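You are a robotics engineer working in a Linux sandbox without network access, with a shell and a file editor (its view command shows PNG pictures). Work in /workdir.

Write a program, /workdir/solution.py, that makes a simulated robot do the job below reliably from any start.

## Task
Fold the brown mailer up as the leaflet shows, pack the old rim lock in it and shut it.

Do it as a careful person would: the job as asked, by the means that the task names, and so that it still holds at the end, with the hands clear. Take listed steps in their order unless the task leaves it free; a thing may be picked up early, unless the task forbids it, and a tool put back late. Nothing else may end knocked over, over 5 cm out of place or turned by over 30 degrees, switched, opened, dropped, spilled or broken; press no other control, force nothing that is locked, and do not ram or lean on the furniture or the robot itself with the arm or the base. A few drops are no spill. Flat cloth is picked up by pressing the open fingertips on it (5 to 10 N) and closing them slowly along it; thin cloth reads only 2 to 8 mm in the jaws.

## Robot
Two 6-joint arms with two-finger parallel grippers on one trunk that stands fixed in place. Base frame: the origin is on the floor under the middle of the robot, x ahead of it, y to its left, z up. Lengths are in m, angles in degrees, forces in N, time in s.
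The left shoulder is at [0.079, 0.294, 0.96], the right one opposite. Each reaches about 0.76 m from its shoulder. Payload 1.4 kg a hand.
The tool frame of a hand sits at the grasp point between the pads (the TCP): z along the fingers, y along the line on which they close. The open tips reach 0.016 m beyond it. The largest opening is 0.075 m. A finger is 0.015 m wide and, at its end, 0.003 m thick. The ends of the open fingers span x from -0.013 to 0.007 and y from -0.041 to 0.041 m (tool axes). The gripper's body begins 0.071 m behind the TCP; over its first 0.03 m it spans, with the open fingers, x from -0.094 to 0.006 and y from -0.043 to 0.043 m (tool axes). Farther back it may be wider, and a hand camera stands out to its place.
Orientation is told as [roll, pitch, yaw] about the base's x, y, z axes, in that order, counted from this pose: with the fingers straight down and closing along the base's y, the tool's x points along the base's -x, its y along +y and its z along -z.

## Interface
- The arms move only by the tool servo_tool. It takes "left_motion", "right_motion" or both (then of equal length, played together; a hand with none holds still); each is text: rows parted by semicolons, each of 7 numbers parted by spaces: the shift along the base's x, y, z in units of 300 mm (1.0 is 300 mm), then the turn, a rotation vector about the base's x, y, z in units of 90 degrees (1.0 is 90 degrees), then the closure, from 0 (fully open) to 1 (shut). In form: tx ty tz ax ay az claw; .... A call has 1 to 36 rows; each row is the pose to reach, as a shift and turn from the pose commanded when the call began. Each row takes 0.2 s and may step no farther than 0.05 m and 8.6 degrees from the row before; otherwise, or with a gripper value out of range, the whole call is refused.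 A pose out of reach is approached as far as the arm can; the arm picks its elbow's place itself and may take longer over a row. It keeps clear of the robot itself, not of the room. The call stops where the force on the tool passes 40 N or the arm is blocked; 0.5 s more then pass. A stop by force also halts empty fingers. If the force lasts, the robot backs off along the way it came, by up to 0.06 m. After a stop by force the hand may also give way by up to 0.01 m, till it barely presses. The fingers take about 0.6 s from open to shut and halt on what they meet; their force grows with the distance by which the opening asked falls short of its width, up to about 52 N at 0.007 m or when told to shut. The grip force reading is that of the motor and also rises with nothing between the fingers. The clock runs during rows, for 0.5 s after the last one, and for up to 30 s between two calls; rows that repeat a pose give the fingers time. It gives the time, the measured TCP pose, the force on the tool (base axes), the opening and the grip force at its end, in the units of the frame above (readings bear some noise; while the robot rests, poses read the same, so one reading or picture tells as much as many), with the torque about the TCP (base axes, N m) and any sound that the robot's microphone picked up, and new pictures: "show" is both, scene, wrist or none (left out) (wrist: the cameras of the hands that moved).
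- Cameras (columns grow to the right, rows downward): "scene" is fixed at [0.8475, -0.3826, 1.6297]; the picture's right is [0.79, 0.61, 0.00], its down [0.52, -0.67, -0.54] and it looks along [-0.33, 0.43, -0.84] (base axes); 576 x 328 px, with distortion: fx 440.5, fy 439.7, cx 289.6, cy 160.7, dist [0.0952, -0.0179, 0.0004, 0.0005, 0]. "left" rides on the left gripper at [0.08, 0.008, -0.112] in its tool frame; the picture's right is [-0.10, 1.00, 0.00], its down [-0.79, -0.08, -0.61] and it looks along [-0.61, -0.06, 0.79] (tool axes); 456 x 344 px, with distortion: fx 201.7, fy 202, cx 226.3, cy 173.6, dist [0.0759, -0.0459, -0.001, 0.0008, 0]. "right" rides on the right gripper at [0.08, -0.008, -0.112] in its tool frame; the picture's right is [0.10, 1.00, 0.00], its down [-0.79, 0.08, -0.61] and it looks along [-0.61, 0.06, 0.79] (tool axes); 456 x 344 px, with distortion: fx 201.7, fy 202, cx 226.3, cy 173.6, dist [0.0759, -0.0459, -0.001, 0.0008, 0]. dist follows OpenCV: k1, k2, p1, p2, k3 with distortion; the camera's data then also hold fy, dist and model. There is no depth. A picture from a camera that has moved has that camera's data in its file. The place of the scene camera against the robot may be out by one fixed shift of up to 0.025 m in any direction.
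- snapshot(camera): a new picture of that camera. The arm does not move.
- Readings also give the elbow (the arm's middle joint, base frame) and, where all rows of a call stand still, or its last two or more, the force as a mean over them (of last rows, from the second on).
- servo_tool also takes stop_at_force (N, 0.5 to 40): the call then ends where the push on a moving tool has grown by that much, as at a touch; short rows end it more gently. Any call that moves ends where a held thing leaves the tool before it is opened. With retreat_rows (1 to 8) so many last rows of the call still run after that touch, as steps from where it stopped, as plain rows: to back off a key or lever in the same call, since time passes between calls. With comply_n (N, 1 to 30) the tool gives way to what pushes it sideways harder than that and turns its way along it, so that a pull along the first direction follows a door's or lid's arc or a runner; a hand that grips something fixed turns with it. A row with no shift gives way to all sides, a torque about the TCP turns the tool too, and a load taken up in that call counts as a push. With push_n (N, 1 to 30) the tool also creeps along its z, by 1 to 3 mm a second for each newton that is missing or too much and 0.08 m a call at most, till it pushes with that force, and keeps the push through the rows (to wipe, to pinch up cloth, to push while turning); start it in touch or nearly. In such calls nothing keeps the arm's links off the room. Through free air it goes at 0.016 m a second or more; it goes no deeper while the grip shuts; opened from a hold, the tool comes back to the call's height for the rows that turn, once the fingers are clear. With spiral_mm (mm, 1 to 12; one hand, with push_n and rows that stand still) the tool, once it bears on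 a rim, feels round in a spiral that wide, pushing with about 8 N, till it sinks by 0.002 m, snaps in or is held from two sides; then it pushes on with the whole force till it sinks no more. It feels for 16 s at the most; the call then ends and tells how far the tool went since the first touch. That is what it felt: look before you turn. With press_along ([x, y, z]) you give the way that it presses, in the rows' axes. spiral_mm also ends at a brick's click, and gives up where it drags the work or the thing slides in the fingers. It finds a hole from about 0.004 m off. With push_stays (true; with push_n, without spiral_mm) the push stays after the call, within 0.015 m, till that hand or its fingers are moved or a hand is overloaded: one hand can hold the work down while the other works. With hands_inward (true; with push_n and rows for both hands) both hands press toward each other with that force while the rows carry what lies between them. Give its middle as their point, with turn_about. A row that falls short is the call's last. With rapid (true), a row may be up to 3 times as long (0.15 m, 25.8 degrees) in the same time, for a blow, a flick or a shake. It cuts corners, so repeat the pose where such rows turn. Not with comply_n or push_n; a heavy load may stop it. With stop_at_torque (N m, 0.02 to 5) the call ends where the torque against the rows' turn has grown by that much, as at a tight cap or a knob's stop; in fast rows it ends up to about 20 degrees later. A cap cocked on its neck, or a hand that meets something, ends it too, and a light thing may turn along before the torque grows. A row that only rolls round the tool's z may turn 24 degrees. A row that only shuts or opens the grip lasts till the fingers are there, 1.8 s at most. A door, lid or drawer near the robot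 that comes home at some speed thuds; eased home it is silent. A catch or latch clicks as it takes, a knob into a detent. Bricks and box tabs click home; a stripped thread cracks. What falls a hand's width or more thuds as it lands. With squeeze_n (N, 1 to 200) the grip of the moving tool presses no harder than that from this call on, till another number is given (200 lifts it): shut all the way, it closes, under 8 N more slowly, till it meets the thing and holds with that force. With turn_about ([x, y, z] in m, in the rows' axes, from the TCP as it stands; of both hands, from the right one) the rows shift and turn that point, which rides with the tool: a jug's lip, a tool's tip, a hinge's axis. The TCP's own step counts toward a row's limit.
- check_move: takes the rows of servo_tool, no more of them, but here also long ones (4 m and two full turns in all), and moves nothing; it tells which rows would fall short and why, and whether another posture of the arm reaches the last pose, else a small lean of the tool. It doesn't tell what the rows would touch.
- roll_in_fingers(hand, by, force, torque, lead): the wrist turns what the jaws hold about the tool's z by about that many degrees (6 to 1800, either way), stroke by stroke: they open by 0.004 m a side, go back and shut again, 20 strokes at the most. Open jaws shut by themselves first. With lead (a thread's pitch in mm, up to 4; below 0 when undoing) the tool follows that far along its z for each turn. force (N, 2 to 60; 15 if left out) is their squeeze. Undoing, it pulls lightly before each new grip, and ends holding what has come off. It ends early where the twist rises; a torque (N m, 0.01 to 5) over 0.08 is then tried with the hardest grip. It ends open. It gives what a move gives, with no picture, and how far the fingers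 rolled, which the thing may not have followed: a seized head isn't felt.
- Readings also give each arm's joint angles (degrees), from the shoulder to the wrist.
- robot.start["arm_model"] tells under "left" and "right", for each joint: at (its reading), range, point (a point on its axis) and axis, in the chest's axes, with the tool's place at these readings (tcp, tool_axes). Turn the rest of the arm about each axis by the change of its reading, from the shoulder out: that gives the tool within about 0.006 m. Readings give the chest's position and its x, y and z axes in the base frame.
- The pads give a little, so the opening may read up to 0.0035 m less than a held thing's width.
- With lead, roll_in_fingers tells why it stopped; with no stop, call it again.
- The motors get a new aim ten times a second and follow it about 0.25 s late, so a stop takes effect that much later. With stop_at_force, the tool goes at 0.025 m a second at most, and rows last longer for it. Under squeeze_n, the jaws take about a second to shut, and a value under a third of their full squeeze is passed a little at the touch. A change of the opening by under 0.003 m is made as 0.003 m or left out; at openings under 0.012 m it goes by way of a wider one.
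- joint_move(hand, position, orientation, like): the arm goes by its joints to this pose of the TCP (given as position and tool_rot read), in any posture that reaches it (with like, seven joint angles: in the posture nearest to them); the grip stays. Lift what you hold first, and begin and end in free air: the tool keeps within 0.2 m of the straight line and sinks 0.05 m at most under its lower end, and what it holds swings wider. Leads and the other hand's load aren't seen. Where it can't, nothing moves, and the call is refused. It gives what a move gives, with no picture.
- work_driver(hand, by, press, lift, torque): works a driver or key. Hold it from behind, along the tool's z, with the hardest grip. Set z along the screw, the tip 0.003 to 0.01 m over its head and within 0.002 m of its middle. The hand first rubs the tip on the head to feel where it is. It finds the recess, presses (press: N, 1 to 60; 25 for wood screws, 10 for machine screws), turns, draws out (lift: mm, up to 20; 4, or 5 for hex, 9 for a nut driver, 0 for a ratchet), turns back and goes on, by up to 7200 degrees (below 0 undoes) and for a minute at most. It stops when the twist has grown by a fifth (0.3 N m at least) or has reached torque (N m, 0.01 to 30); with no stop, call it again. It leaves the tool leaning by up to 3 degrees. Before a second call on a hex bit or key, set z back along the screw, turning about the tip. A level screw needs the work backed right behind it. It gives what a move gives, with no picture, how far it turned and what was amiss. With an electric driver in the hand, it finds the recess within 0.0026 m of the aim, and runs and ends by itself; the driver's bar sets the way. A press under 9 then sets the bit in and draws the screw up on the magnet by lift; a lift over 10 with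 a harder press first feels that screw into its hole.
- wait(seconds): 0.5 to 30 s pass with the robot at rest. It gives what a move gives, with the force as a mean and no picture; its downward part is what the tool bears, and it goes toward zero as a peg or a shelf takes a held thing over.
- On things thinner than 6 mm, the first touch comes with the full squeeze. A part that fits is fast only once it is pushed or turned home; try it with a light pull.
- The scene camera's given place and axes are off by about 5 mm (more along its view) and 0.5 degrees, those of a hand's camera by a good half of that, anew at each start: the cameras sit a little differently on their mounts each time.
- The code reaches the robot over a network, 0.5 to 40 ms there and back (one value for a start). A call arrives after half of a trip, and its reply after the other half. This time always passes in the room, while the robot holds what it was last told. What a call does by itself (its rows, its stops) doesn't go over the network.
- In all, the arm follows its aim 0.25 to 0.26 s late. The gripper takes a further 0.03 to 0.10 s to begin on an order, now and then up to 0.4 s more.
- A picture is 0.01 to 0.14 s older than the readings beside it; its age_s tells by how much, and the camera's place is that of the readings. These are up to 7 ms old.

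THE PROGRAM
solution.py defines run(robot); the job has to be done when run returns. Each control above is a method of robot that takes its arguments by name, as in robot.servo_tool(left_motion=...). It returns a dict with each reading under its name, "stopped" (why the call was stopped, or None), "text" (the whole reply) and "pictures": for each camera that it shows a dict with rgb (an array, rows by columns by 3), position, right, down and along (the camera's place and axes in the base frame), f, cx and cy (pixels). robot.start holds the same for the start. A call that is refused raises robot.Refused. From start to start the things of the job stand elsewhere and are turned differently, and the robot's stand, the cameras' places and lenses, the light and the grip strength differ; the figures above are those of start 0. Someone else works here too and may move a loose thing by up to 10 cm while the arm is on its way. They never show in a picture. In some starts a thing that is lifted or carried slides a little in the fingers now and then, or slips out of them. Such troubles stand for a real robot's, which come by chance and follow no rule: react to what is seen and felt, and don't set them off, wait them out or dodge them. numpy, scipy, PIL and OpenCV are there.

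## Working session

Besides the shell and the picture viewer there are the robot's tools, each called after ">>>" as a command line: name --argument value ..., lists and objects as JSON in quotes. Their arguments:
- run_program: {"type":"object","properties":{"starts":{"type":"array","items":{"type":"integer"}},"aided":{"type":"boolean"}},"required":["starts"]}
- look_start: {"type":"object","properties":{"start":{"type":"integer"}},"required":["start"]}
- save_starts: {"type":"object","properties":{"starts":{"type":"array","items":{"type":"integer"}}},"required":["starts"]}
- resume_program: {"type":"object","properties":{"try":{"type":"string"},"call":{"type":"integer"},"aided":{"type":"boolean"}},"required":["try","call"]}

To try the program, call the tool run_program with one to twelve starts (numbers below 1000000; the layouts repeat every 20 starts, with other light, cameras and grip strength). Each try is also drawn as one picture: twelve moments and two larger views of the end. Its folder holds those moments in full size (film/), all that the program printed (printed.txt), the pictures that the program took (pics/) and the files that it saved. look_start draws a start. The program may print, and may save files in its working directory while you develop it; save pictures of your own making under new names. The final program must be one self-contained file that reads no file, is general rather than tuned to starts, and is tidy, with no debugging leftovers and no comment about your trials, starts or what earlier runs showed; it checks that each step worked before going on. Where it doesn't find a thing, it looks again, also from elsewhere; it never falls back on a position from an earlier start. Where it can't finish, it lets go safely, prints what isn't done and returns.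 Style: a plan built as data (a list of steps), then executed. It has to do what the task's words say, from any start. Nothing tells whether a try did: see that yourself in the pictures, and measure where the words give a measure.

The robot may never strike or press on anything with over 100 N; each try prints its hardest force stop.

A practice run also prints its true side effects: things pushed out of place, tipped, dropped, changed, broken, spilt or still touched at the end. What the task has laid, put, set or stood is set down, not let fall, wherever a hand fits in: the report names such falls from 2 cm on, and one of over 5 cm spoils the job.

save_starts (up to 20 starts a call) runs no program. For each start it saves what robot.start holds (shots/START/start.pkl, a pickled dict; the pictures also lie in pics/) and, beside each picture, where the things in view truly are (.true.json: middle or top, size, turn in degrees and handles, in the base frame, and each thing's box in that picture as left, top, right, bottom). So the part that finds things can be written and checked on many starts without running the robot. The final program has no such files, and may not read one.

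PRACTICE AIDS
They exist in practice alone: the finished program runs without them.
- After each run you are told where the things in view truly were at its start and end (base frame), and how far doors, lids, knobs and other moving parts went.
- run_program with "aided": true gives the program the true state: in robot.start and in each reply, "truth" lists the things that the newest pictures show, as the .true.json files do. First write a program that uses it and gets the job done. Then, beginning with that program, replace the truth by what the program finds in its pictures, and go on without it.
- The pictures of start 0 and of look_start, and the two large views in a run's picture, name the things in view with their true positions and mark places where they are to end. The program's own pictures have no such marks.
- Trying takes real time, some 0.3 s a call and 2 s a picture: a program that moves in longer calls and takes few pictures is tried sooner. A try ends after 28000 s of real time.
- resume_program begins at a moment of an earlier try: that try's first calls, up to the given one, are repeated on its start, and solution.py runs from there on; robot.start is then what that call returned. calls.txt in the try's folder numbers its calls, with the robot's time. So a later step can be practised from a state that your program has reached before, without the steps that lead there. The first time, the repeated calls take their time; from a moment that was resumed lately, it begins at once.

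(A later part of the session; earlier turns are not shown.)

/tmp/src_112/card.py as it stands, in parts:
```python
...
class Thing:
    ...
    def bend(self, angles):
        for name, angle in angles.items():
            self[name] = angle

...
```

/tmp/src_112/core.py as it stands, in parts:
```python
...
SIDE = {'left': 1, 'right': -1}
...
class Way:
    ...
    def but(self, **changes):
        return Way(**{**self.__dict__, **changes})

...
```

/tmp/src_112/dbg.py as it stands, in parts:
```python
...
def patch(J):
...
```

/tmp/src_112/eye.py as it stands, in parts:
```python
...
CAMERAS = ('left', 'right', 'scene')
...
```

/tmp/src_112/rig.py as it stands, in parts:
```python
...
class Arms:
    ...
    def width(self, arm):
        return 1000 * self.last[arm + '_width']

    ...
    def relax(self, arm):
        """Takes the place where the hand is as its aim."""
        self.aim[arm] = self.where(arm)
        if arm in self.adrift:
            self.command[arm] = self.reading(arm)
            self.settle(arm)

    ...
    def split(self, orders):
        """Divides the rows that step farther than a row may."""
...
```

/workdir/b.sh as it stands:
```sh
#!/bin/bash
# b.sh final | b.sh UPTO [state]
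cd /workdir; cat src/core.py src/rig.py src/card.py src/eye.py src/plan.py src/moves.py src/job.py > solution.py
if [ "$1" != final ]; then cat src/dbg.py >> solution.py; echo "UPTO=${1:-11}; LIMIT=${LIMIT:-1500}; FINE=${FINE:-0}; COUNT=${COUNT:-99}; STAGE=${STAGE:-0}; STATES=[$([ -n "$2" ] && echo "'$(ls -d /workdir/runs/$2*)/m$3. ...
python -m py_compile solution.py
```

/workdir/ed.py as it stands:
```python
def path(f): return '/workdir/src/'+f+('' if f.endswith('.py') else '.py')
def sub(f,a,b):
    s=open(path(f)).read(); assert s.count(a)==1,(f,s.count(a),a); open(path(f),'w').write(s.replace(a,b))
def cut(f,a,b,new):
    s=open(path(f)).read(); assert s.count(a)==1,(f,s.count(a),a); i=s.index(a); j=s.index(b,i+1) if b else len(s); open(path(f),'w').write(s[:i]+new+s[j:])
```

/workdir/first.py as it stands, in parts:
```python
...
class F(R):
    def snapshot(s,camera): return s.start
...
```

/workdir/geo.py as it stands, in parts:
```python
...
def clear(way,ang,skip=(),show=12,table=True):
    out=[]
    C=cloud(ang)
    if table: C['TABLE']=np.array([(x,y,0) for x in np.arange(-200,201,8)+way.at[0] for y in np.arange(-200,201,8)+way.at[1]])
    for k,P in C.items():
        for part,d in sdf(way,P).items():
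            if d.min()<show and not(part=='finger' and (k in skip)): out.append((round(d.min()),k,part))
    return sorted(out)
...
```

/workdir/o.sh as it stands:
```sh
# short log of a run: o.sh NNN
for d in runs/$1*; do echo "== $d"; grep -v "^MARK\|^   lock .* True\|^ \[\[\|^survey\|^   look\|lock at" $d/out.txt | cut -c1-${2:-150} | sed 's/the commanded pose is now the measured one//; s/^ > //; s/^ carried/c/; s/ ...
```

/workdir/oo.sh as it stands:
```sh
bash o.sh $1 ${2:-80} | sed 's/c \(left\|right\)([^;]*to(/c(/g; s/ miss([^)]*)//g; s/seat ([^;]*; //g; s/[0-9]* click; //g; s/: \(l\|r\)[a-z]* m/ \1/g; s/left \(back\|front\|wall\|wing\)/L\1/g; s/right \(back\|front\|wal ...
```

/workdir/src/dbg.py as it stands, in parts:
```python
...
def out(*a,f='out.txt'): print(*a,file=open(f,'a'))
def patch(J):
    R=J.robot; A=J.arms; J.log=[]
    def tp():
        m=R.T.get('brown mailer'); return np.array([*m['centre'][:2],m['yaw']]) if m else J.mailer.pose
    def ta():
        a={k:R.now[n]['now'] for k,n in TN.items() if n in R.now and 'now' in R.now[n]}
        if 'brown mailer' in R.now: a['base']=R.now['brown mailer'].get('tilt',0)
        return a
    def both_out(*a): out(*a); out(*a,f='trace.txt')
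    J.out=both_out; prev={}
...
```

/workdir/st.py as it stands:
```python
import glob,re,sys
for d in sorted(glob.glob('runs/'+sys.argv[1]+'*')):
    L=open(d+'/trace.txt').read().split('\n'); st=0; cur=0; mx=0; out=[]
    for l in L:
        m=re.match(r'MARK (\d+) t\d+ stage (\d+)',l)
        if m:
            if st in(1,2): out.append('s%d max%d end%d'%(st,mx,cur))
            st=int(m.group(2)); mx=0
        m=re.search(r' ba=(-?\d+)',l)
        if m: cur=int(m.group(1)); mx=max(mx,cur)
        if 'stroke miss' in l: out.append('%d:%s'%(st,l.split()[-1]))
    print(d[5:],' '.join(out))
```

```bash
cd /workdir && cat src/card.py src/eye.py
```

```text
# ---------------------------------------------------------------- the things, in mm: u along the mailer, v toward its lid

CARD = 2.9
FRONT, BACK, END = -49.5, 49.5, 88.2
HINGE = np.array([0, BACK, 49.5])
HALVES = {'left': -1, 'right': 1}


def both(*half):
    return list(half) + [(-u, v) for u, v in half[::-1]]


def blank():
    """Each panel's parent, a point on its crease, the crease's direction, and its outline when flat."""
    panels = {
        'base': (None, (0, BACK), (-1, 0), both((END, FRONT), (END, BACK))),
        'front': ('base', (0, FRONT), (-1, 0), both((85, FRONT), (85, -97), (10, -97), (7, -90), (2, -87))),
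        'back': ('base', (0, BACK), (1, 0), both((85, BACK), (85, 97.6))),
        'lid': ('back', (0, 97.6), (1, 0), both((77, 97.6), (77, 193.1))),
        'tuck': ('lid', (0, 193.1), (1, 0), both((73, 193.1), (73, 216), (70, 226), (63, 233), (53, 236))),
    }
    ear = [(85, 52.5), (127, 52.5), (131, 56), (131, 80), (106, 95), (85, 96.5)]
    for half, s in HALVES.items():
        for name, parent, u, corners in (
                ('front ear', 'front', 85, [(u, -v) for u, v in ear]),
                ('back ear', 'back', 85, ear),
                ('outer', 'base', END, [(END, -50.5), (136.4, -50.5), (136.4, 50.5), (END, 50.5)]),
                ('top', half + ' outer', 136.4, [(136.4, -47), (143, -47), (143, 47), (136.4, 47)]),
                ('inner', half + ' top', 143, [(143, -46.5), (190, -44.5), (190, -9), (193, -8), (193, 8), (190, 9),
                                               (190, 44.5), (143, 46.5)]),
                ('wing', 'lid', 77, [(77, 100), (86, 101.5), (96, 110), (106, 124), (116, 142), (116, 173), (77, 187)])):
            panels[f'{half} {name}'] = (parent, (s * u, 0), (0, -s), [(s * a, b) for a, b in corners])
    return panels


LOCK_SIZE, LOCK_WEIGHT, LEAFLET_SIZE = (0.105, 0.056, 0.02), 4.0, (0.43, 0.2, 0.27, 65)
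LOCK = {'bottom': (None, (0, 0), (1, 0), both((46.5, -27), (46.5, 27))),
        'side': ('bottom', (0, 27), (1, 0), both((46.5, 27), (46.5, 45))),
        'top': ('side', (0, 45), (1, 0), both((46.5, 45), (46.5, 99)))}
LEAFLET = {'face': (None, (0, -96), (1, 0), both((210, -96), (210, 201)))}


def rim(corners, step):
    """For points along an outline: the point, and 1 mm from it along the outline, outward and off the panel."""
    corners = np.column_stack([corners, np.zeros(len(corners))])
    sense, points = np.sign(cv2.contourArea(corners[:, :2].astype(np.float32), oriented=True)), []
    for a, b in zip(corners, np.roll(corners, -1, 0)):
        count, along = round(math.dist(a, b) / step), unit(b - a)
        points += [a + (b - a) * (k + 0.5) / count + [(0, 0, 0), along, sense * np.cross(along, (0, 0, 1)), (0, 0, 1)]
                   for k in range(count)]
    return np.array(points)


def spread(corners, step):
    """Points over a panel and along its outline, about `step` apart."""
    corners = np.array(corners, np.float32)
    ranges = [np.arange(low + step / 2, high, step) for low, high in zip(corners.min(0), corners.max(0))]
    points = [p for p in itertools.product(*ranges) if cv2.pointPolygonTest(corners, p, False) > 0]
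    for a, b in zip(corners, np.roll(corners, -1, 0)):
        points += list(np.linspace(a, b, 1 + int(math.dist(a, b) / step), endpoint=False))
    return np.column_stack([points, np.zeros(len(points))])


class Thing:
    """Flat panels joined by creases. Its state is x and y in mm, the yaw, and the angle of each crease."""

    def __init__(self, panels, **angles):
        self.panels, self.slot = panels, {name: k + 3 for k, name in enumerate(panels)}
        self.state = np.array([0, 0, 0] + [angles.get(name, 0) for name in panels], float)
        self.rims, self.dots, self.faces = ([make(panel[3], step) for panel in panels.values()]
                                            for make, step in ((rim, 8), (spread, 30), (spread, 999)))

    def __getitem__(self, name):
        return self.state[self.slot[name]]

    def __setitem__(self, name, angle):
        self.state[self.slot[name]] = angle

    def bend(self, angles):
        for name, angle in angles.items():
            self[name] = angle

    @property
    def pose(self):
        return self.state[:3] / (1000, 1000, 1)

    @pose.setter
    def pose(self, pose):
        self.state[:3] = np.multiply(pose, (1000, 1000, 1))

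    def parts(self, points, state):
        """Points given panel by panel on the flat, as they lie in the base frame in this state."""
        turns = turn([np.multiply((*panel[2], 0), angle) for panel, angle in zip(self.panels.values(), state[3:])])
        frames, parts = {None: (spin(2, state[2]), np.array([*state[:2], 1000 * TABLE + CARD / 2]))}, []
        for (name, (parent, point, _, _)), own, some in zip(self.panels.items(), turns, points):
            (m, shift), point = frames[parent], np.array([*point, 0.0])
            m, shift = frames[name] = m @ own, shift + m @ (point - own @ point)
            parts.append((some @ m.T + shift) / 1000)
        return parts

    def shown(self):
        return self.parts(self.faces, self.state)

    def cloud(self):
        return np.concatenate(self.parts(self.dots, self.state))

    def own_cloud(self):
        return np.concatenate(self.parts(self.dots, np.r_[0, 0, 0, self.state[3:]]))

    def pairs(self, inset, every=1):
        """Points just inside and just outside of each edge, in the thing's own frame."""
        points = np.concatenate(self.parts(self.rims, np.r_[0, 0, 0, self.state[3:]]))[::every]
        return points[:, :1] + (points[:, 2:3] - points[:, :1]) * [[-inset], [inset]]


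# ---------------------------------------------------------------- seeing

CAMERAS = ('left', 'right', 'scene')

# How far a camera may be out (six joints, the arm's shift and tilt, the mount's), for a whole start and for one picture.
ERRORS = {'hand': [0.4, 0.3, 0.4, 2.3, 1.4, 2.4] + [1.2, 1.8, 1.4, 0.2, 0.3, 0.01] + [2, 2.2, 3.3, 0.25, 0.25, 0.3],
          'scene': [1] * 12 + [15] * 3 + [0.6] * 3}
PLAY = {'hand': [0.08, 0.12, 0.12, 0.4, 0.35, 0.35] + [0.01] * 6 + [0.4] * 3 + [0.05] * 3,
        'scene': [1] * 12 + [0.3] * 3 + [0.02] * 3}
EACH, SHARED = 18, 54


def lattice(*ranges, count=4):
    return np.array(list(itertools.product(*(np.linspace(low, high, count) for low, high in ranges)))) / 1000


def solids(arm, tcp, axes, gap):
    """Clouds of points whose hulls cover an arm: its links first, then its hand."""
    joints = forward(arm, inverse(arm, tcp, axes)[0])[2]
    links = [(joints[k:k + 2, None] + lattice(*[(-42, 42)] * 3, count=2)).reshape(-1, 3) for k in range(4)]
    parts = [lattice((-94, 8), (-62, 62), (-101, -69)), lattice((-85, 0), (-40, 40), (-215, -101))]
    parts += [np.vstack([lattice((-7, 8), (gap / 2 - 1, gap / 2 + 4), (17, 17)),
                         lattice((-94, 8), (gap / 2 - 1, gap / 2 + 27), (-71, -71))]) * (1, s, 1) for s in (1, -1)]
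    return links + [tcp + part @ axes.T for part in [lattice((0, 110), (-22, 22), (-145, -97))] + parts]


def sample(layer, pixels, outside=np.nan):
    flat = np.nan_to_num(pixels, nan=-9).astype(np.float32).reshape(-1, 2)
    rows = np.vstack([flat, np.zeros((-len(flat) % 1000, 2), np.float32)]).reshape(-1, 1000, 2)
    return cv2.remap(layer, rows, None, cv2.INTER_LINEAR, borderValue=outside).ravel()[:len(flat)].reshape(pixels.shape[:-1])


def axes_of(picture):
    return Rotation.from_matrix(np.column_stack([picture['right'], picture['down'], picture['along']])).as_matrix()


class View:
    """One picture, where its camera stood, and what its pixels look like."""

    def __init__(self, camera, picture, mount, errors):
        self.camera, self.picture, self.mount = camera, picture, mount
        self.kind, self.play = 'hand' if mount else 'scene', np.zeros(EACH)
        if mount:
            tool = axes_of(picture) @ mount[1].T
            q = inverse(camera, picture['position'] - tool @ mount[0], tool)[0]
            self.joints = q + sag(camera, q)
        self.stand = self.corrected(errors)
        rgb = cv2.GaussianBlur(picture['rgb'].astype(np.float32), (0, 0), 0.7)
        red, blue, self.light = rgb[..., 0], rgb[..., 2], rgb.max(-1)
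        brown = (red - blue) / (red + blue + 30)
        cast = np.median(np.append(brown[(self.light > 70) & (brown < 0.17)], 0.06))
        self.warm = red * (1 - cast) - blue * (1 + cast)
        self.brown = np.clip((self.warm / (red + blue + 30) - 0.05) / 0.12, 0, 1)
        self.hidden = np.zeros(red.shape, np.uint8)

    def corrected(self, errors):
        """The camera's place and axes, given the errors of its arm and then those of its mount."""
        errors, place, axes = errors + self.play, np.array(self.picture['position']), axes_of(self.picture)
        if self.mount:
            tcp, tool = true_pose(self.camera, errors, self.joints)
            place, axes = tcp + tool @ self.mount[0], tool @ self.mount[1]
        return place + axes @ errors[12:15] / 1000, axes @ turn(errors[15:])

    def project(self, points, stand=None):
        place, axes = stand or self.stand
        lens, local = self.picture, (points - place) @ axes
        flat = local[..., :2] / np.where(local[..., 2:] > 0.015, local[..., 2:], np.nan)
        (x, y), (k1, k2, p1, p2, k3) = np.moveaxis(flat, -1, 0), lens['dist']
        r = np.minimum(x * x + y * y, 2.2)
        scale = 1 + r * (k1 + r * (k2 + r * k3)) + 2 * (p1 * y + p2 * x)
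        return np.stack([lens['f'] * (x * scale + p2 * r) + lens['cx'], lens['fy'] * (y * scale + p1 * r) + lens['cy']], -1)

    def hulls(self, clouds):
        mask = np.zeros_like(self.hidden)
        for pixels in map(self.project, clouds):
            pixels = np.clip(pixels[np.isfinite(pixels[:, 0])], -9999, 9999)
            if len(pixels) > 2:
                cv2.fillConvexPoly(mask, cv2.convexHull(pixels.round().astype(np.int32)), 1)
        return mask

    def outline(self, faces):
        mask = np.zeros_like(self.hidden)
        for pixels in map(self.project, faces):
            if np.isfinite(pixels).all():
                cv2.fillPoly(mask, [(16 * np.clip(pixels, -9999, 9999)).round().astype(np.int32)], 1, shift=4)
        return mask

    def layer(self, look, screens=()):
        """How 'brown', 'grey', 'white', 'bright' or like 'iron' each pixel is, from 0 to 1; not a number where hidden.

        The lock's iron is told from a shadow by the bright specks on it."""
        hidden = self.hidden | cv2.dilate(self.outline(screens), np.ones((7, 7), np.uint8))
        layer = {'brown': self.brown, 'grey': 1 - self.brown, 'white': (self.shade() + 0.3) / 0.8 * (1 - self.brown),
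                 'bright': self.shade() / 4 + 0.75}.get(look)
        if look == 'iron':
            solid = cv2.morphologyEx(self.shade(), cv2.MORPH_OPEN, cv2.getStructuringElement(cv2.MORPH_ELLIPSE, (11, 11)))
            specks = np.clip(self.shade() - solid - 0.3, 0, 0.4) * (solid < -0.4) * (hidden == 0)
            layer = -solid / 1.7 * np.minimum(200 * cv2.GaussianBlur(specks, (0, 0), 11), 1)
        return np.where(hidden, np.nan, np.clip(layer, 0, 1)).astype(np.float32)

    def shade(self):
        """The logarithm of each pixel's brightness against that of the table."""
        usual = np.median(np.append(self.light[(self.brown < 0.3) & (self.hidden == 0) & (self.light > 60)], 110))
        return np.log((self.light + 5) / (usual + 5)).astype(np.float32)

    def evidence(self, edge, leaflet, target):
        """For each pixel, the area in square mm that speaks for card being there (above 0) or against it."""
        (place, axes), lens = self.stand, self.picture
        y, x = np.indices(self.hidden.shape)
        rays = np.dstack([(x - lens['cx']) / lens['f'], (y - lens['cy']) / lens['fy'], np.ones(x.shape)]) @ axes.T
        spots = place[:2] + rays[..., :2] * (TABLE - place[2]) / np.minimum(rays[..., 2:], -0.05)
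        plain = (np.abs(spots @ edge[:2] - edge[2] - 0.3) < 0.29) & (self.outline(leaflet.shown()) == 0)
        weights = np.where(self.brown > 0.5, plain, -1.0 * (self.shade() > -0.7)) * (self.hidden == 0)
        return (weights * (1000 * math.dist(place, target) / lens['f']) ** 2).astype(np.float32)

    def silhouette(self, rims, faces):
        """The edge points that should show against the background: their indices, pixels and outward normals."""
        at, along, out, off = np.moveaxis(self.project(rims), 1, 0)
        normal = (along - at)[:, ::-1] * (1, -1)
        normal /= np.linalg.norm(normal, axis=1, keepdims=True) + 1e-9
        normal *= np.sign(((out - at) * normal).sum(1, keepdims=True))
        at = at + normal * np.abs(((off - at) * normal).sum(1, keepdims=True)) * CARD / 2
        probes = at[:, None] + normal[:, None] * [[-3], [2], [4]]
        covered, hidden = (sample(mask.astype(np.float32), probes, 1) for mask in (self.outline(faces), self.hidden))
        shown = np.flatnonzero((covered[:, 1:].max(1) < 0.3) & (covered[:, 0] > 0.5) & (hidden.max(1) < 0.1))
        return shown, at[shown], normal[shown]

    def shift(self, at, normal, most=36):
        """The shift in pixels that lays these edge points best onto the card's outline."""
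        steps, layer = np.arange(-most, most + 1, 3), self.layer('brown')
        shifts = np.stack(np.meshgrid(steps, steps), -1).reshape(-1, 1, 2)
        contrast = sample(layer, at + shifts - 4 * normal) - sample(layer, at + shifts + 4 * normal)
        return shifts[np.argmax(np.nansum(contrast, 1) - 0.02 * np.abs(shifts).sum((1, 2)))]

    def edges(self, at, normal, reach):
        """How far along each normal the card ends, in pixels; not a number where it is not seen to."""
        steps = np.arange(-reach - 2.5, reach + 2.6, 0.5)
        line = at[:, None] + normal[:, None] * steps[:, None]
        warm, brown, steps = sample(self.warm, line), sample(self.layer('brown'), line), steps[5:-5]
        drop = np.nan_to_num(np.maximum(warm[:, 3:-7] - warm[:, 7:-3], 0) * (brown[:, :-10] - brown[:, 10:] > 0.55))
        peak = steps[np.argmax(drop * (1 - 0.5 * (steps / reach) ** 2), 1)]
        weight = drop ** 3 * (np.abs(steps - peak[:, None]) < 1.6)
        return np.where(weight.any(1), weight @ steps / (weight.sum(1) + 1e-9), np.nan)


def contrast(layers, pairs, poses, look):
    """For each pose, by how much the inner points of the pairs stand out from the outer ones, on average.

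    In brightness a step counts either way."""
    total, count, most = np.zeros(len(poses)), np.zeros(len(poses)), {'iron': 0.3, 'bright': 0.12}.get(look, 1)
    for (view, layer), first in itertools.product(layers, range(0, len(poses), 2000)):
        some = slice(first, first + 2000)
        values = sample(layer, view.project(placed(pairs.reshape(-1, 3), poses[some])))
        steps = np.clip(values[:, ::2] - values[:, 1::2], -most, most) / most
        total[some] += np.nansum(np.abs(steps) if look == 'bright' else steps, 1)
        count[some] += np.isfinite(steps).sum(1)
    return total / (count + len(pairs) / 2)


def search(views, look, thing, centre, spans, step, allowed=None, screens=()):
    """The pose within `spans` of `centre` where a thing's outline fits the pictures best, and how well."""
    layers, size = [(view, view.layer(look, screens)) for view in views], np.abs(thing.pairs(0)[..., :2]).max()
    steps, finest = np.array([step, step, np.degrees(1.3 * step / size)]), 1.3 if look == 'bright' else 4
    while True:
        lines = [np.linspace(-span, span, 2 * math.ceil(span / one) + 1) for span, one in zip(spans, steps)]
        poses = centre + np.stack(np.meshgrid(*lines), -1).reshape(-1, 3)
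        poses = poses[allowed(poses)] if allowed and allowed(poses).any() else poses
        scores = contrast(layers, thing.pairs(max(900 * steps[0], finest), 3 if len(poses) > 3000 else 1), poses, look)
        centre, spans, steps = poses[scores.argmax()], 1.2 * steps, steps / 2.5
        if steps[0] < 0.0008:
            return centre, scores.max()


def cover(views, look, thing, screens=()):
    """For each picture that shows enough of a thing, how much its silhouette has its look."""
    values = [view.layer(look, screens)[view.outline(thing.shown()) > 0] for view in views]
    return [np.nanmean(some) for some in values if np.isfinite(some).sum() > max(60, len(some) / 3)]


def bare(views, poses):
    """Whether the grey of the table is seen all round each of these poses."""
    points = placed(lattice((-100, 100), (-80, 80), (0, 0), count=3)[::3] + (0, 0, TABLE), poses)
    votes = np.nansum([sample(view.layer('grey'), view.project(points)) - 0.6 for view in views], 0)
    return (votes >= 0).all(1) & ((votes > 0).sum(1) > 6)


def agreement(maps, thing):
    """The area of card in the thing's silhouettes, less the area there that is plainly not card."""
    faces = thing.shown()
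    return sum(float(cv2.sumElems(weights * view.outline(faces))[0]) for view, weights in maps)


def scan(maps, thing, names, angles):
    """Sets creases to the one angle that agrees best with the pictures, favouring the angles that they have."""
    usual, tries = thing.state, []
    for change in [{}] + [dict.fromkeys(names, angle) for angle in angles]:
        thing.state = usual.copy()
        thing.bend(change)
        tries.append((agreement(maps, thing) - 5 * np.abs(thing.state - usual).max(), thing.state))
    thing.state = max(tries, key=lambda entry: entry[0])[1]


def table_edge(views, mailer):
    """The table's edge between the robot and the mailer, as its inward normal and its offset.

    It is the line where the grey begins, with nothing but grey behind it."""
    layers = [(view, np.where(view.shade() > -0.9, view.layer('grey', mailer.shown()), np.nan)) for view in views]
    near, behind = mailer.pose[:2], lattice((30, 150), (-300, 350), (0, 0), count=8)[::8] + (0, 0, TABLE)
    angle, gap = np.degrees(np.arctan2(near[1], near[0])), 0.13
    for turns, gaps, inset in ((80, 0.17, 0.012), (5, 0.016, 0.005), (1, 0.004, 0.003)):
        grid = np.meshgrid(angle + turns * np.linspace(-1, 1, 41), gap + gaps * np.linspace(-1, 1, 29))
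        angles, gaps = np.reshape(grid, (2, -1))
        lines = np.column_stack([near - gaps[:, None] * np.transpose(cs(angles)), angles])
        pairs = np.array([[(s * inset, along, TABLE) for s in (1, -1)] for along in np.linspace(-0.3, 0.35, 60)])
        grey = np.hstack([sample(layer, view.project(placed(behind, lines))) for view, layer in layers])
        floor = np.nansum(1 - grey, 1) / (np.isfinite(grey).sum(1) + 5)
        best = np.argmax(contrast(layers, pairs, lines, 'grey') - 100 * inset * floor)
        angle, gap = angles[best], gaps[best]
    return np.array([*cs(angle), near @ cs(angle) - gap])


class Eyes:
    """Takes pictures and fits the mailer to them, along with the errors of the arms and of the cameras."""

    def __init__(self, arms):
        self.arms, self.errors, self.mounts = arms, np.tile(np.r_[USUAL, np.zeros(6)], (3, 1)), {}
        self.sureness = np.diag(np.ravel([ERRORS['hand'], ERRORS['hand'], ERRORS['scene']]) ** -2.0)
        self.lesson = self.errors, self.sureness
        for arm in SIDE:
            (tcp, axes), picture = arms.reading(arm), arms.robot.start['pictures'][arm]
            self.mounts[arm] = axes.T @ (picture['position'] - tcp), axes.T @ axes_of(picture)

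    def view(self, camera):
        picture = self.arms.robot.snapshot(camera=camera)['pictures'][camera]
        view = View(camera, picture, self.mounts.get(camera), self.errors[CAMERAS.index(camera)])
        clouds = [lattice((-60, 155), (-430, 430), (803, 857), count=6)]
        for arm in SIDE:
            if arm != camera:
                clouds += solids(arm, *self.arms.pose(arm), self.arms.width(arm))
            else:
                tool = view.stand[1] @ view.mount[1].T
                clouds += solids(arm, view.stand[0] - tool @ view.mount[0], tool, self.arms.width(arm))[5:]
        view.hidden = cv2.dilate(view.hulls(clouds), np.ones((9, 9), np.uint8))
        return view

    def views(self):
        return [self.view(camera) for camera in CAMERAS]

    def fit(self, views, thing, doubt, reaches=(12, 9, 6, 4, 3, 3), rough=False):
        """Refines the thing's state, each part by about its `doubt`. Tells how many edge points agree with it."""
        size, prior = len(thing.state), np.r_[thing.state, self.errors.ravel(), np.zeros(EACH * len(views))]
        shared = slice(size, size + SHARED)
        sureness = np.diag(np.r_[doubt, np.ones(SHARED), np.ravel([PLAY[view.kind] for view in views])] ** -2.0)
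        sureness[shared, shared] = self.sureness
        guess = prior + np.r_[np.zeros(size + SHARED), np.ravel([view.play for view in views])]
        for reach in reaches:
            rows = self.linearise(views, thing, guess, reach, rough and reach == reaches[0])
            slopes, misses = (np.concatenate(parts) for parts in zip(*rows))
            slopes, misses, step = slopes[np.isfinite(misses)], misses[np.isfinite(misses)], np.zeros(len(guess))
            for scale in (reach, reach / 2, reach / 4, reach / 4):
                weighted = slopes.T / (1 + ((misses - slopes @ step) / scale) ** 2) / max(reach / 2.5, 1.5) ** 2
                total = weighted @ slopes + sureness
                step = np.linalg.solve(total, weighted @ misses + sureness @ (prior - guess))
            guess = guess + step
        thing.state = guess[:size]
        self.lesson = guess[shared].reshape(3, EACH), np.linalg.inv(np.linalg.inv(total)[shared, shared])
        return (np.abs(misses - slopes @ step) < 1.5).sum()

    def learn(self):
        """Keeps what the last fit has shown of the errors."""
        self.errors, self.sureness = self.lesson
        self.arms.errors.update(zip(SIDE, self.errors))

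    def linearise(self, views, thing, guess, reach, rough):
        """For each view: how its edge points move with each unknown, and how far they are from the card's edge."""
        size, rows = len(thing.state), []
        rims, faces = np.concatenate(thing.parts(thing.rims, guess[:size])), thing.parts(thing.faces, guess[:size])
        centres = [some[:, 0] for some in thing.rims]
        nudged = np.array([np.concatenate(thing.parts(centres, guess[:size] + nudge)) for nudge in 0.1 * np.eye(size)])
        for k, view in enumerate(views):
            shared, own = size + EACH * CAMERAS.index(view.camera), size + SHARED + EACH * k
            errors, view.play = guess[shared:shared + EACH], guess[own:own + EACH]
            view.stand = view.corrected(errors)
            shown, at, normal = view.silhouette(rims, faces)
            slopes, misses = np.zeros((len(shown), len(guess))), np.zeros(0)
            if len(shown):
                moved = [*view.project(nudged[:, shown])] + [view.project(rims[shown, 0], view.corrected(errors + nudge))
                                                            for nudge in 0.1 * np.eye(EACH)]
                moved = np.nan_to_num(((moved - view.project(rims[shown, 0])) * normal).sum(-1).T) / 0.1
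                slopes[:, :size] = moved[:, :size]
                slopes[:, shared:shared + EACH] = slopes[:, own:own + EACH] = moved[:, size:]
                shift = view.shift(at, normal) if rough else np.zeros(2)
                misses = view.edges(at + shift, normal, reach) + (normal * shift).sum(1)
            rows.append((slopes, misses))
        return rows
```

```bash
cd /workdir && ls runs/112_start501/pics | grep png | sed -n '175,215p' | tr '\n' ' '; python - <<'E'
import cv2,numpy as np,glob
d='runs/112_start501/pics/'
import re
fs=sorted(glob.glob(d+'*_scene.png'),key=lambda f:int(re.findall(r'/(\d+)_',f)[0]))
sel=[f for f in fs if 385<int(re.findall(r'/(\d+)_',f)[0])<640]
ims=[]
for f in sel[:24]:
    im=cv2.imread(f)[130:310,160:400]; im=cv2.resize(im,None,fx=1.5,fy=1.5); cv2.putText(im,re.findall(r'/(\d+)_',f)[0],(5,20),0,.6,(0,255,255),2); ims.append(im)
while len(ims)%5: ims.append(ims[0]*0)
cv2.imwrite('/tmp/m.png',np.vstack([np.hstack(ims[i:i+5]) for i in range(0,len(ims),5)]))
E
```

```text
593_left.png 594_right.png 595_scene.png 601_left.png 602_right.png 603_scene.png 619_left.png 620_right.png 621_scene.png 623_left.png 624_right.png 625_scene.png 631_left.png 632_right.png 633_scene.png 649_left.png 650_right.png 651_scene.png 653_left.png 654_right.png 655_scene.png 661_left.png 662_right.png 663_scene.png 679_left.png 680_right.png 681_scene.png 682_left.png 683_right.png 684_scene.png 687_left.png 688_right.png 689_scene.png 699_left.png 700_right.png 701_scene.png 703_left.png 704_right.png 705_scene.png 711_left.png 712_right.png Traceback (most recent call last):
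  File "<stdin>", line 10, in <module>
    return _nx.concatenate(arrs, 0, dtype=dtype, casting=casting)
           ~~~~~~~~~~~~~~~^^^^^^^^^^^^^^^^^^^^^^^^^^^^^^^^^^^^^^^
ValueError: need at least one array to concatenate
```

View /tmp/m.png

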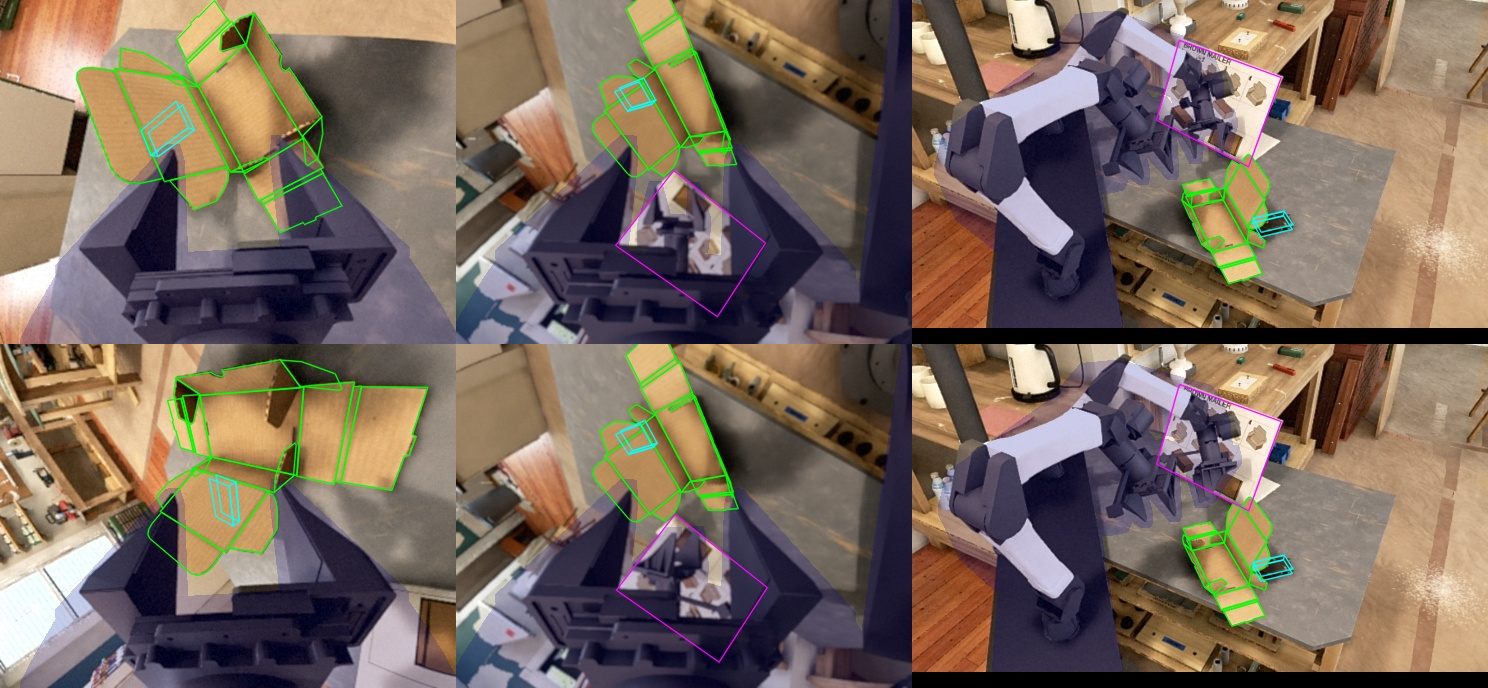

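```bash
cd /workdir && python - <<'E'
import cv2,numpy as np,glob,os
d='runs/112_start501/pics/'
n=lambda f:int(os.path.basename(f).split('_')[0])
fs=sorted(glob.glob(d+'*_scene.png'),key=n)
print([n(f) for f in fs])
sel=[f for f in fs if 385<n(f)<640]
ims=[]
for f in sel[:25]:
    im=cv2.imread(f)[130:310,160:400]; im=cv2.resize(im,None,fx=1.4,fy=1.4); cv2.putText(im,str(n(f)),(5,20),0,.6,(0,255,255),2); ims.append(im)
while len(ims)%5: ims.append(ims[0]*0)
cv2.imwrite('/tmp/m.png',np.vstack([np.hstack(ims[i:i+5]) for i in range(0,len(ims),5)]))
E
```

```text
[0, 3, 10, 17, 23, 29, 33, 40, 52, 56, 63, 80, 84, 91, 129, 132, 136, 142, 167, 170, 175, 188, 193, 199, 244, 247, 252, 264, 268, 276, 312, 316, 324, 339, 344, 352, 382, 386, 394, 410, 414, 422, 446, 450, 458, 476, 479, 484, 496, 501, 509, 531, 535, 543, 561, 565, 573, 591, 595, 603, 621, 625, 633, 651, 655, 663, 681, 684, 689, 701, 705, 713, 731, 735, 743, 761, 765, 773, 791, 795, 803]
```

View /tmp/m.png

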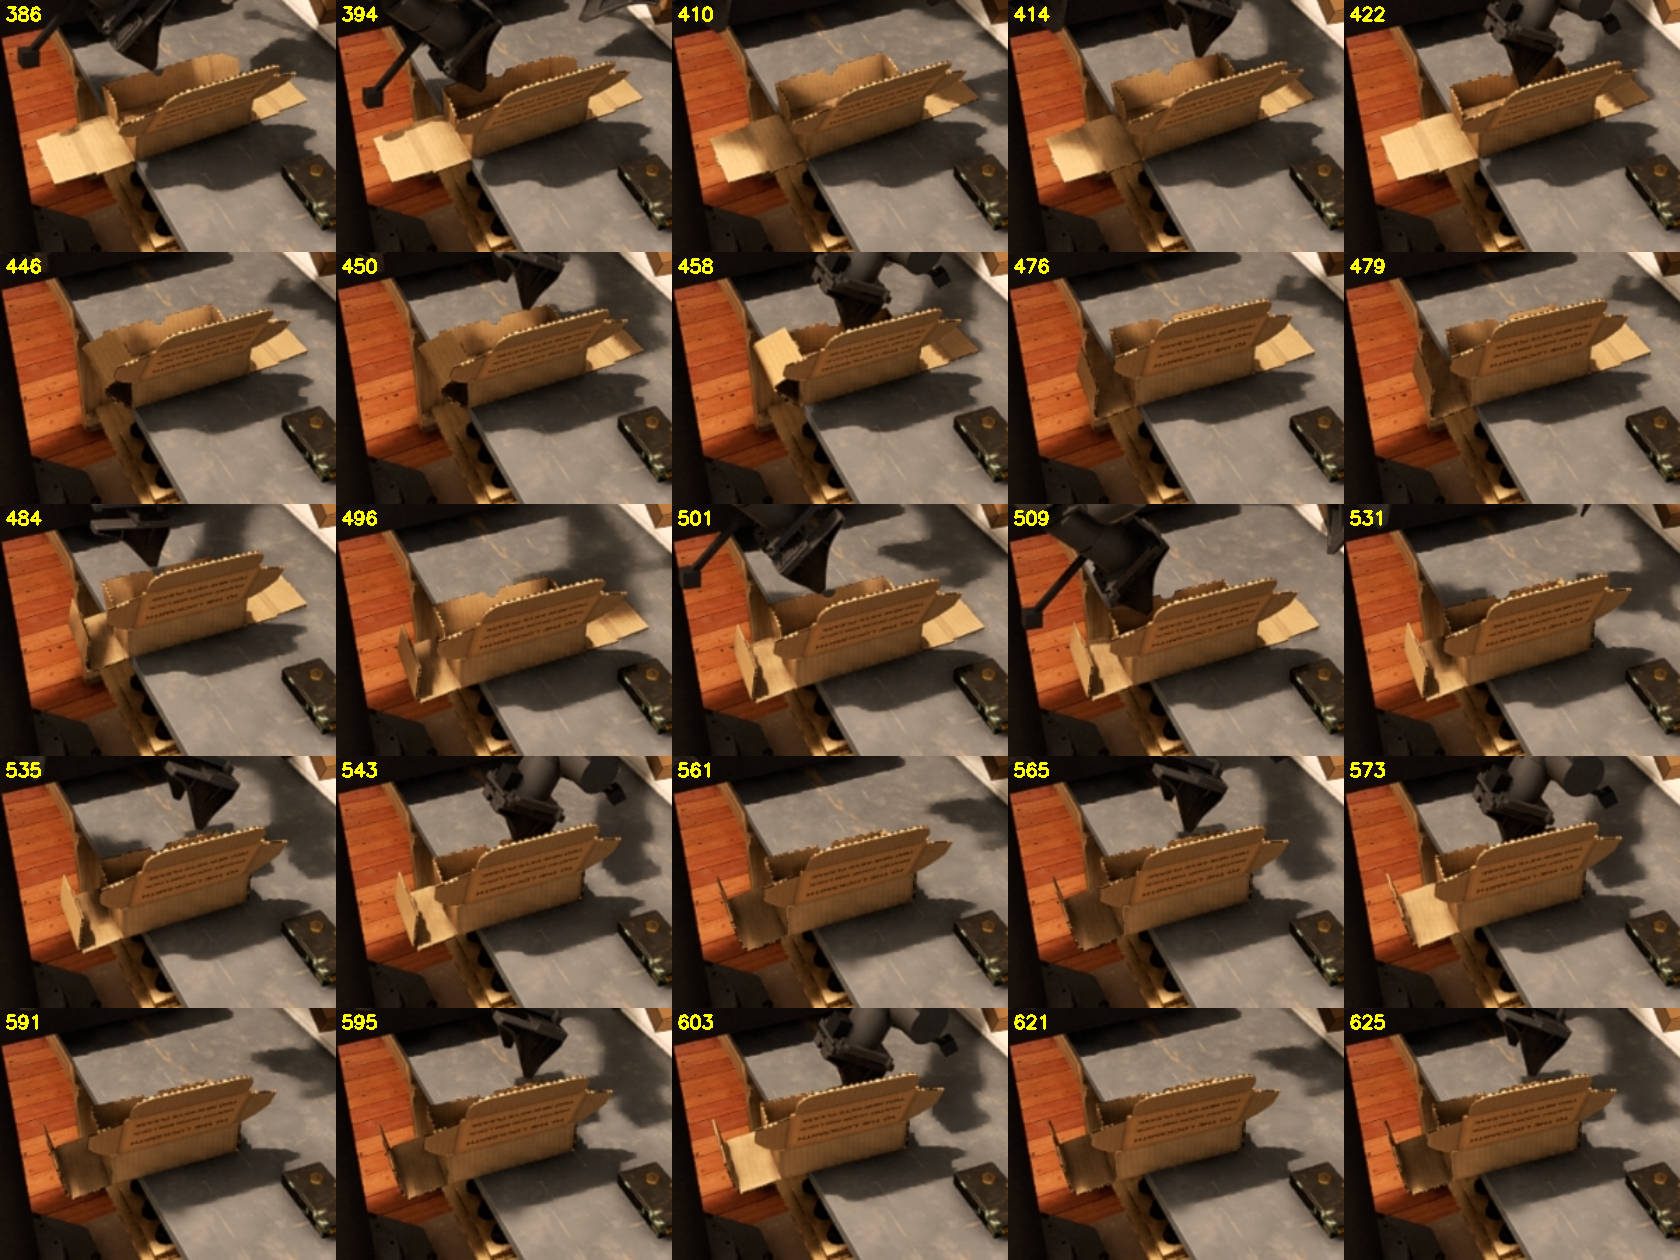

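```bash
cd /workdir && FINE=0 LIMIT=2600 ./b.sh 5 && tail -1 solution.py
```

```text
UPTO=5; LIMIT=2600; FINE=0; COUNT=99; STAGE=0; STATES=[]
```

>>> run_program --starts '[501,461]' --aided true

```text
start 501: the program ran to its end; ended at 829 s after 561 calls; force stops 0; side effects: none; picture: runs/113_start501/film.png
truly, at the start (base frame, m): brown mailer middle [0.336, 0.317, 0.741], turned -9.0 degrees; old rim lock middle [0.599, 0.351, 0.75], turned -3.0 degrees; brown mailer inside top [0.336, 0.321, 0.743], turned -9.0 degrees; brown mailer left back ear middle [0.242, 0.405, 0.741], turned to 0.0 degrees (shut 90.0, open 0.0); brown mailer back wall middle [0.347, 0.39, 0.741], turned to -0.0 degrees (shut 90.0, open 0.0); brown mailer left outer wall middle [0.225, 0.334, 0.741], turned to -0.0 degrees (shut 90.0, open 0.0); brown mailer left lid wing middle [0.265, 0.476, 0.741], turned to 0.0 degrees (shut 90.0, open 0.0); brown mailer left wall top middle [0.198, 0.338, 0.741], turned to -0.0 degrees (shut 90.0, open 0.0); brown mailer lid middle [0.358, 0.461, 0.741], turned to -0.0 degrees (shut 90.0, open 0.0); brown mailer left inner wall middle [0.171, 0.342, 0.741], turned to 0.0 degrees (shut 90.0, open 0.0); brown mailer left front ear middle [0.22, 0.262, 0.741], turned to -0.0 degrees (shut 90.0, open 0.0); brown mailer front wall middle [0.325, 0.245, 0.741], turned to 0.0 degrees (shut 90.0, open 0.0); brown mailer tuck flap middle [0.368, 0.529, 0.741], turned to -0.0 degrees (shut 90.0, open 0.0); brown mailer right back ear middle [0.451, 0.373, 0.741], turned to 0.0 degrees (shut 90.0, open 0.0); brown mailer right lid wing middle [0.451, 0.448, 0.741], turned to 0.0 degrees (shut 90.0, open 0.0); brown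 mailer right outer wall middle [0.447, 0.301, 0.741], turned to -0.0 degrees (shut 90.0, open 0.0)
truly, at the end (base frame, m): brown mailer middle [0.441, 0.241, 0.741], turned -89.0 degrees; old rim lock middle [0.718, 0.31, 0.75], turned -1.0 degrees; brown mailer inside top [0.445, 0.241, 0.743], turned -89.0 degrees; brown mailer left wall top middle [0.439, 0.326, 0.789], turned to 94.4 degrees (shut 90.0, open 0.0); brown mailer left lid wing middle [0.514, 0.336, 0.832], turned to -0.1 degrees (shut 90.0, open 0.0); brown mailer left outer wall middle [0.439, 0.329, 0.766], turned to 89.4 degrees (shut 90.0, open 0.0); brown mailer left inner wall middle [0.439, 0.322, 0.766], turned to 84.8 degrees (shut 90.0, open 0.0); brown mailer lid middle [0.515, 0.242, 0.831], turned to -29.9 degrees (shut 90.0, open 0.0); brown mailer tuck flap middle [0.55, 0.243, 0.889], turned to -1.3 degrees (shut 90.0, open 0.0); brown mailer front wall middle [0.391, 0.24, 0.765], turned to 90.1 degrees (shut 90.0, open 0.0); brown mailer right lid wing middle [0.518, 0.148, 0.832], turned to 0.0 degrees (shut 90.0, open 0.0); brown mailer right wall top middle [0.443, 0.156, 0.789], turned to 93.9 degrees (shut 90.0, open 0.0); brown mailer back wall middle [0.491, 0.242, 0.766], turned to 89.4 degrees (shut 90.0, open 0.0); brown mailer right outer wall middle [0.443, 0.152, 0.766], turned to 89.4 degrees (shut 90.0, open 0.0); brown mailer right inner wall middle [0.442, 0.16, 0.766], turned to 85.2 degrees (shut 90.0, open 0.0); mailer leaflet middle [0.368, 0.658, 0.873], turned -4.0 degrees
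truly, parts that move: brown mailer left back ear turns from 90 (shut) to 0 (open) degrees: 0 at the start, -78.2 to 148.5 on the way, 89.4 at the end; brown mailer back wall turns from 90 (shut) to 0 (open) degrees: -0 at the start, -0 to 160.5 on the way, 89.4 at the end; brown mailer left outer wall turns from 90 (shut) to 0 (open) degrees: -0 at the start, -0 to 90.1 on the way, 89.4 at the end; brown mailer left lid wing turns from 90 (shut) to 0 (open) degrees: 0 at the start, -0.1 to 0 on the way, -0.1 at the end; brown mailer left wall top turns from 90 (shut) to 0 (open) degrees: -0 at the start, -1 to 98.5 on the way, 94.4 at the end; brown mailer lid turns from 90 (shut) to 0 (open) degrees: -0 at the start, -57.8 to 5.3 on the way, -29.9 at the end; brown mailer left inner wall turns from 90 (shut) to 0 (open) degrees: 0 at the start, -1.1 to 112.2 on the way, 84.8 at the end; brown mailer left front ear turns from 90 (shut) to 0 (open) degrees: -0 at the start, -0 to 158.3 on the way, 89.4 at the end
raise the back wall: the lock may be in the way

start 461: the program ran to its end; ended at 845 s after 566 calls; force stops 0; side effects: none; picture: runs/113_start461/film.png
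truly, at the start (base frame, m): brown mailer middle [0.336, 0.317, 0.741], turned -9.0 degrees; old rim lock middle [0.599, 0.351, 0.75], turned -3.0 degrees; brown mailer inside top [0.336, 0.321, 0.743], turned -9.0 degrees; brown mailer left outer wall middle [0.225, 0.334, 0.741], turned to -0.0 degrees (shut 90.0, open 0.0); brown mailer left wall top middle [0.198, 0.338, 0.741], turned to -0.0 degrees (shut 90.0, open 0.0); brown mailer left back ear middle [0.242, 0.405, 0.741], turned to 0.0 degrees (shut 90.0, open 0.0); brown mailer left front ear middle [0.22, 0.262, 0.741], turned to -0.0 degrees (shut 90.0, open 0.0); brown mailer left inner wall middle [0.171, 0.342, 0.741], turned to 0.0 degrees (shut 90.0, open 0.0); brown mailer back wall middle [0.347, 0.39, 0.741], turned to -0.0 degrees (shut 90.0, open 0.0); brown mailer front wall middle [0.325, 0.245, 0.741], turned to 0.0 degrees (shut 90.0, open 0.0); brown mailer left lid wing middle [0.265, 0.476, 0.741], turned to 0.0 degrees (shut 90.0, open 0.0); brown mailer lid middle [0.358, 0.461, 0.741], turned to -0.0 degrees (shut 90.0, open 0.0); brown mailer right outer wall middle [0.447, 0.301, 0.741], turned to -0.0 degrees (shut 90.0, open 0.0); brown mailer right back ear middle [0.451, 0.373, 0.741], turned to 0.0 degrees (shut 90.0, open 0.0); brown mailer right front ear middle [0.43, 0.23, 0.741], turned to -0.0 degrees (shut 90.0, open 0.0); brown mailer right wall top middle [0.474, 0.297, 0.741], turned to 0.0 degrees (shut 90.0, open 0.0)
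truly, at the end (base frame, m): brown mailer middle [0.44, 0.236, 0.741], turned -89.0 degrees; old rim lock middle [0.726, 0.306, 0.75], turned -4.0 degrees; brown mailer inside top [0.444, 0.236, 0.743], turned -89.0 degrees; brown mailer left wall top middle [0.439, 0.321, 0.79], turned to 87.9 degrees (shut 90.0, open 0.0); brown mailer left lid wing middle [0.51, 0.331, 0.834], turned to -1.1 degrees (shut 90.0, open 0.0); brown mailer left inner wall middle [0.439, 0.317, 0.767], turned to 91.2 degrees (shut 90.0, open 0.0); brown mailer left outer wall middle [0.439, 0.325, 0.766], turned to 89.4 degrees (shut 90.0, open 0.0); brown mailer tuck flap middle [0.538, 0.237, 0.895], turned to 0.1 degrees (shut 90.0, open 0.0); brown mailer lid middle [0.51, 0.237, 0.833], turned to -23.8 degrees (shut 90.0, open 0.0); brown mailer front wall middle [0.391, 0.235, 0.765], turned to 90.7 degrees (shut 90.0, open 0.0); brown mailer right lid wing middle [0.512, 0.143, 0.834], turned to -0.1 degrees (shut 90.0, open 0.0); brown mailer right wall top middle [0.441, 0.151, 0.79], turned to 85.9 degrees (shut 90.0, open 0.0); brown mailer back wall middle [0.49, 0.237, 0.766], turned to 89.3 degrees (shut 90.0, open 0.0); brown mailer right outer wall middle [0.441, 0.147, 0.766], turned to 89.4 degrees (shut 90.0, open 0.0); brown mailer right inner wall middle [0.441, 0.155, 0.767], turned to 93.2 degrees (shut 90.0, open 0.0); mailer leaflet middle [0.368, 0.658, 0.873], turned -4.0 degrees
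truly, parts that move: brown mailer left outer wall turns from 90 (shut) to 0 (open) degrees: -0 at the start, -0 to 90.4 on the way, 89.4 at the end; brown mailer left wall top turns from 90 (shut) to 0 (open) degrees: -0 at the start, -1.1 to 98.4 on the way, 87.9 at the end; brown mailer left back ear turns from 90 (shut) to 0 (open) degrees: 0 at the start, -78.1 to 156.5 on the way, 89.4 at the end; brown mailer left front ear turns from 90 (shut) to 0 (open) degrees: -0 at the start, -0 to 157.1 on the way, 89.4 at the end; brown mailer left inner wall turns from 90 (shut) to 0 (open) degrees: 0 at the start, -1.1 to 111.8 on the way, 91.2 at the end; brown mailer back wall turns from 90 (shut) to 0 (open) degrees: -0 at the start, -0 to 160.5 on the way, 89.3 at the end; brown mailer front wall turns from 90 (shut) to 0 (open) degrees: 0 at the start, 0 to 109.2 on the way, 90.7 at the end; brown mailer left lid wing turns from 90 (shut) to 0 (open) degrees: 0 at the start, -1.2 to 0 on the way, -1.1 at the end
raise the back wall: the lock may be in the way
```

```bash
cd /workdir && bash oo.sh 113 | cut -c1-2500
```

```text
== runs/113_start461
c(334 215 -8); crease r25 0/3; front wall r25 0/3; TROUBLE 106 may be in the way; c(426 224 13); c(435 225 21); c(426 225 14); c(428 221 10); c(426 220 11); c(427 223 12); back wall l6 7/12; c(409 261 -80); Rfront r25 0/9; Rback r25 3/0; Lback l25 5/8; Lfront l23 7/8; Rwall r17 2/10; c(457 233 -91); Lwall l19 3/8; END t845 real1377 ['pack', 'Lwing in'] li-24 tu0 lw-1 rw-0; 
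== runs/113_start501
lock 3 False cov0.00 (-599 -351 3); c(335 217 -8); crease r25 0/3; front wall r25 0/3; c(321 213 -13); TROUBLE 133 may be in the way; c(324 208 -10); c(313 214 -13); c(318 212 -13); c(440 206 -14); back wall l9 7/38; c(397 256 -92); Rback r25 5/0; Rfront r25 6/17; Lback l25 5/8; Lfront l25 5/8; c(433 236 -90); Rwall r25 5/10; Lwall l17 3/8; END t829 real1435 ['pack', 'Lwing in'] li-30 tu-1 lw-0 rw0; 
113_start461 1:7 s1 max36 end15
113_start501 1:8 s1 max36 end15
```

```bash
cd /workdir && grep MARK runs/113_start501/out.txt | tail -5 && cat > a_.py <<'E'
from ed import *
sub('dbg',"    patch(J)\n    try:","""    if d and STAGE:
        for c in CAMERAS: spy.snapshot(camera=c)
        J.stage=STAGE; J.doubted=set(); J.dislike.clear(); m=spy.T['brown mailer']; J.mailer.pose=(*m['centre'][:2],m['yaw'])
        J.mailer.bend({k:spy.T[n]['now'] for k,n in TN.items() if n in spy.T and 'now' in spy.T[n]})
        l=spy.T['old rim lock']; J.lock.pose=(*l['centre'][:2],l['yaw'])
        for h in SIDE: J.arms.adrift.add(h); J.arms.aim[h]=J.arms.aim[h].but(gap=J.arms.width(h)); J.arms.relax(h)
    patch(J)
    try:""")
E
python a_.py
```

```text
MARK 404 t584 stage 4
MARK 444 t645 stage 4
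MARK 468 t686 stage 5
MARK 526 t774 stage 5
MARK 561 t829 stage 7
```

```bash
cd /workdir && STAGE=5 FINE=1 COUNT=4 LIMIT=2600 ./b.sh 5 113_start501 468 && tail -1 solution.py
```

```text
UPTO=5; LIMIT=2600; FINE=1; COUNT=4; STAGE=5; STATES=['/workdir/runs/113_start501/m468.pkl']
```

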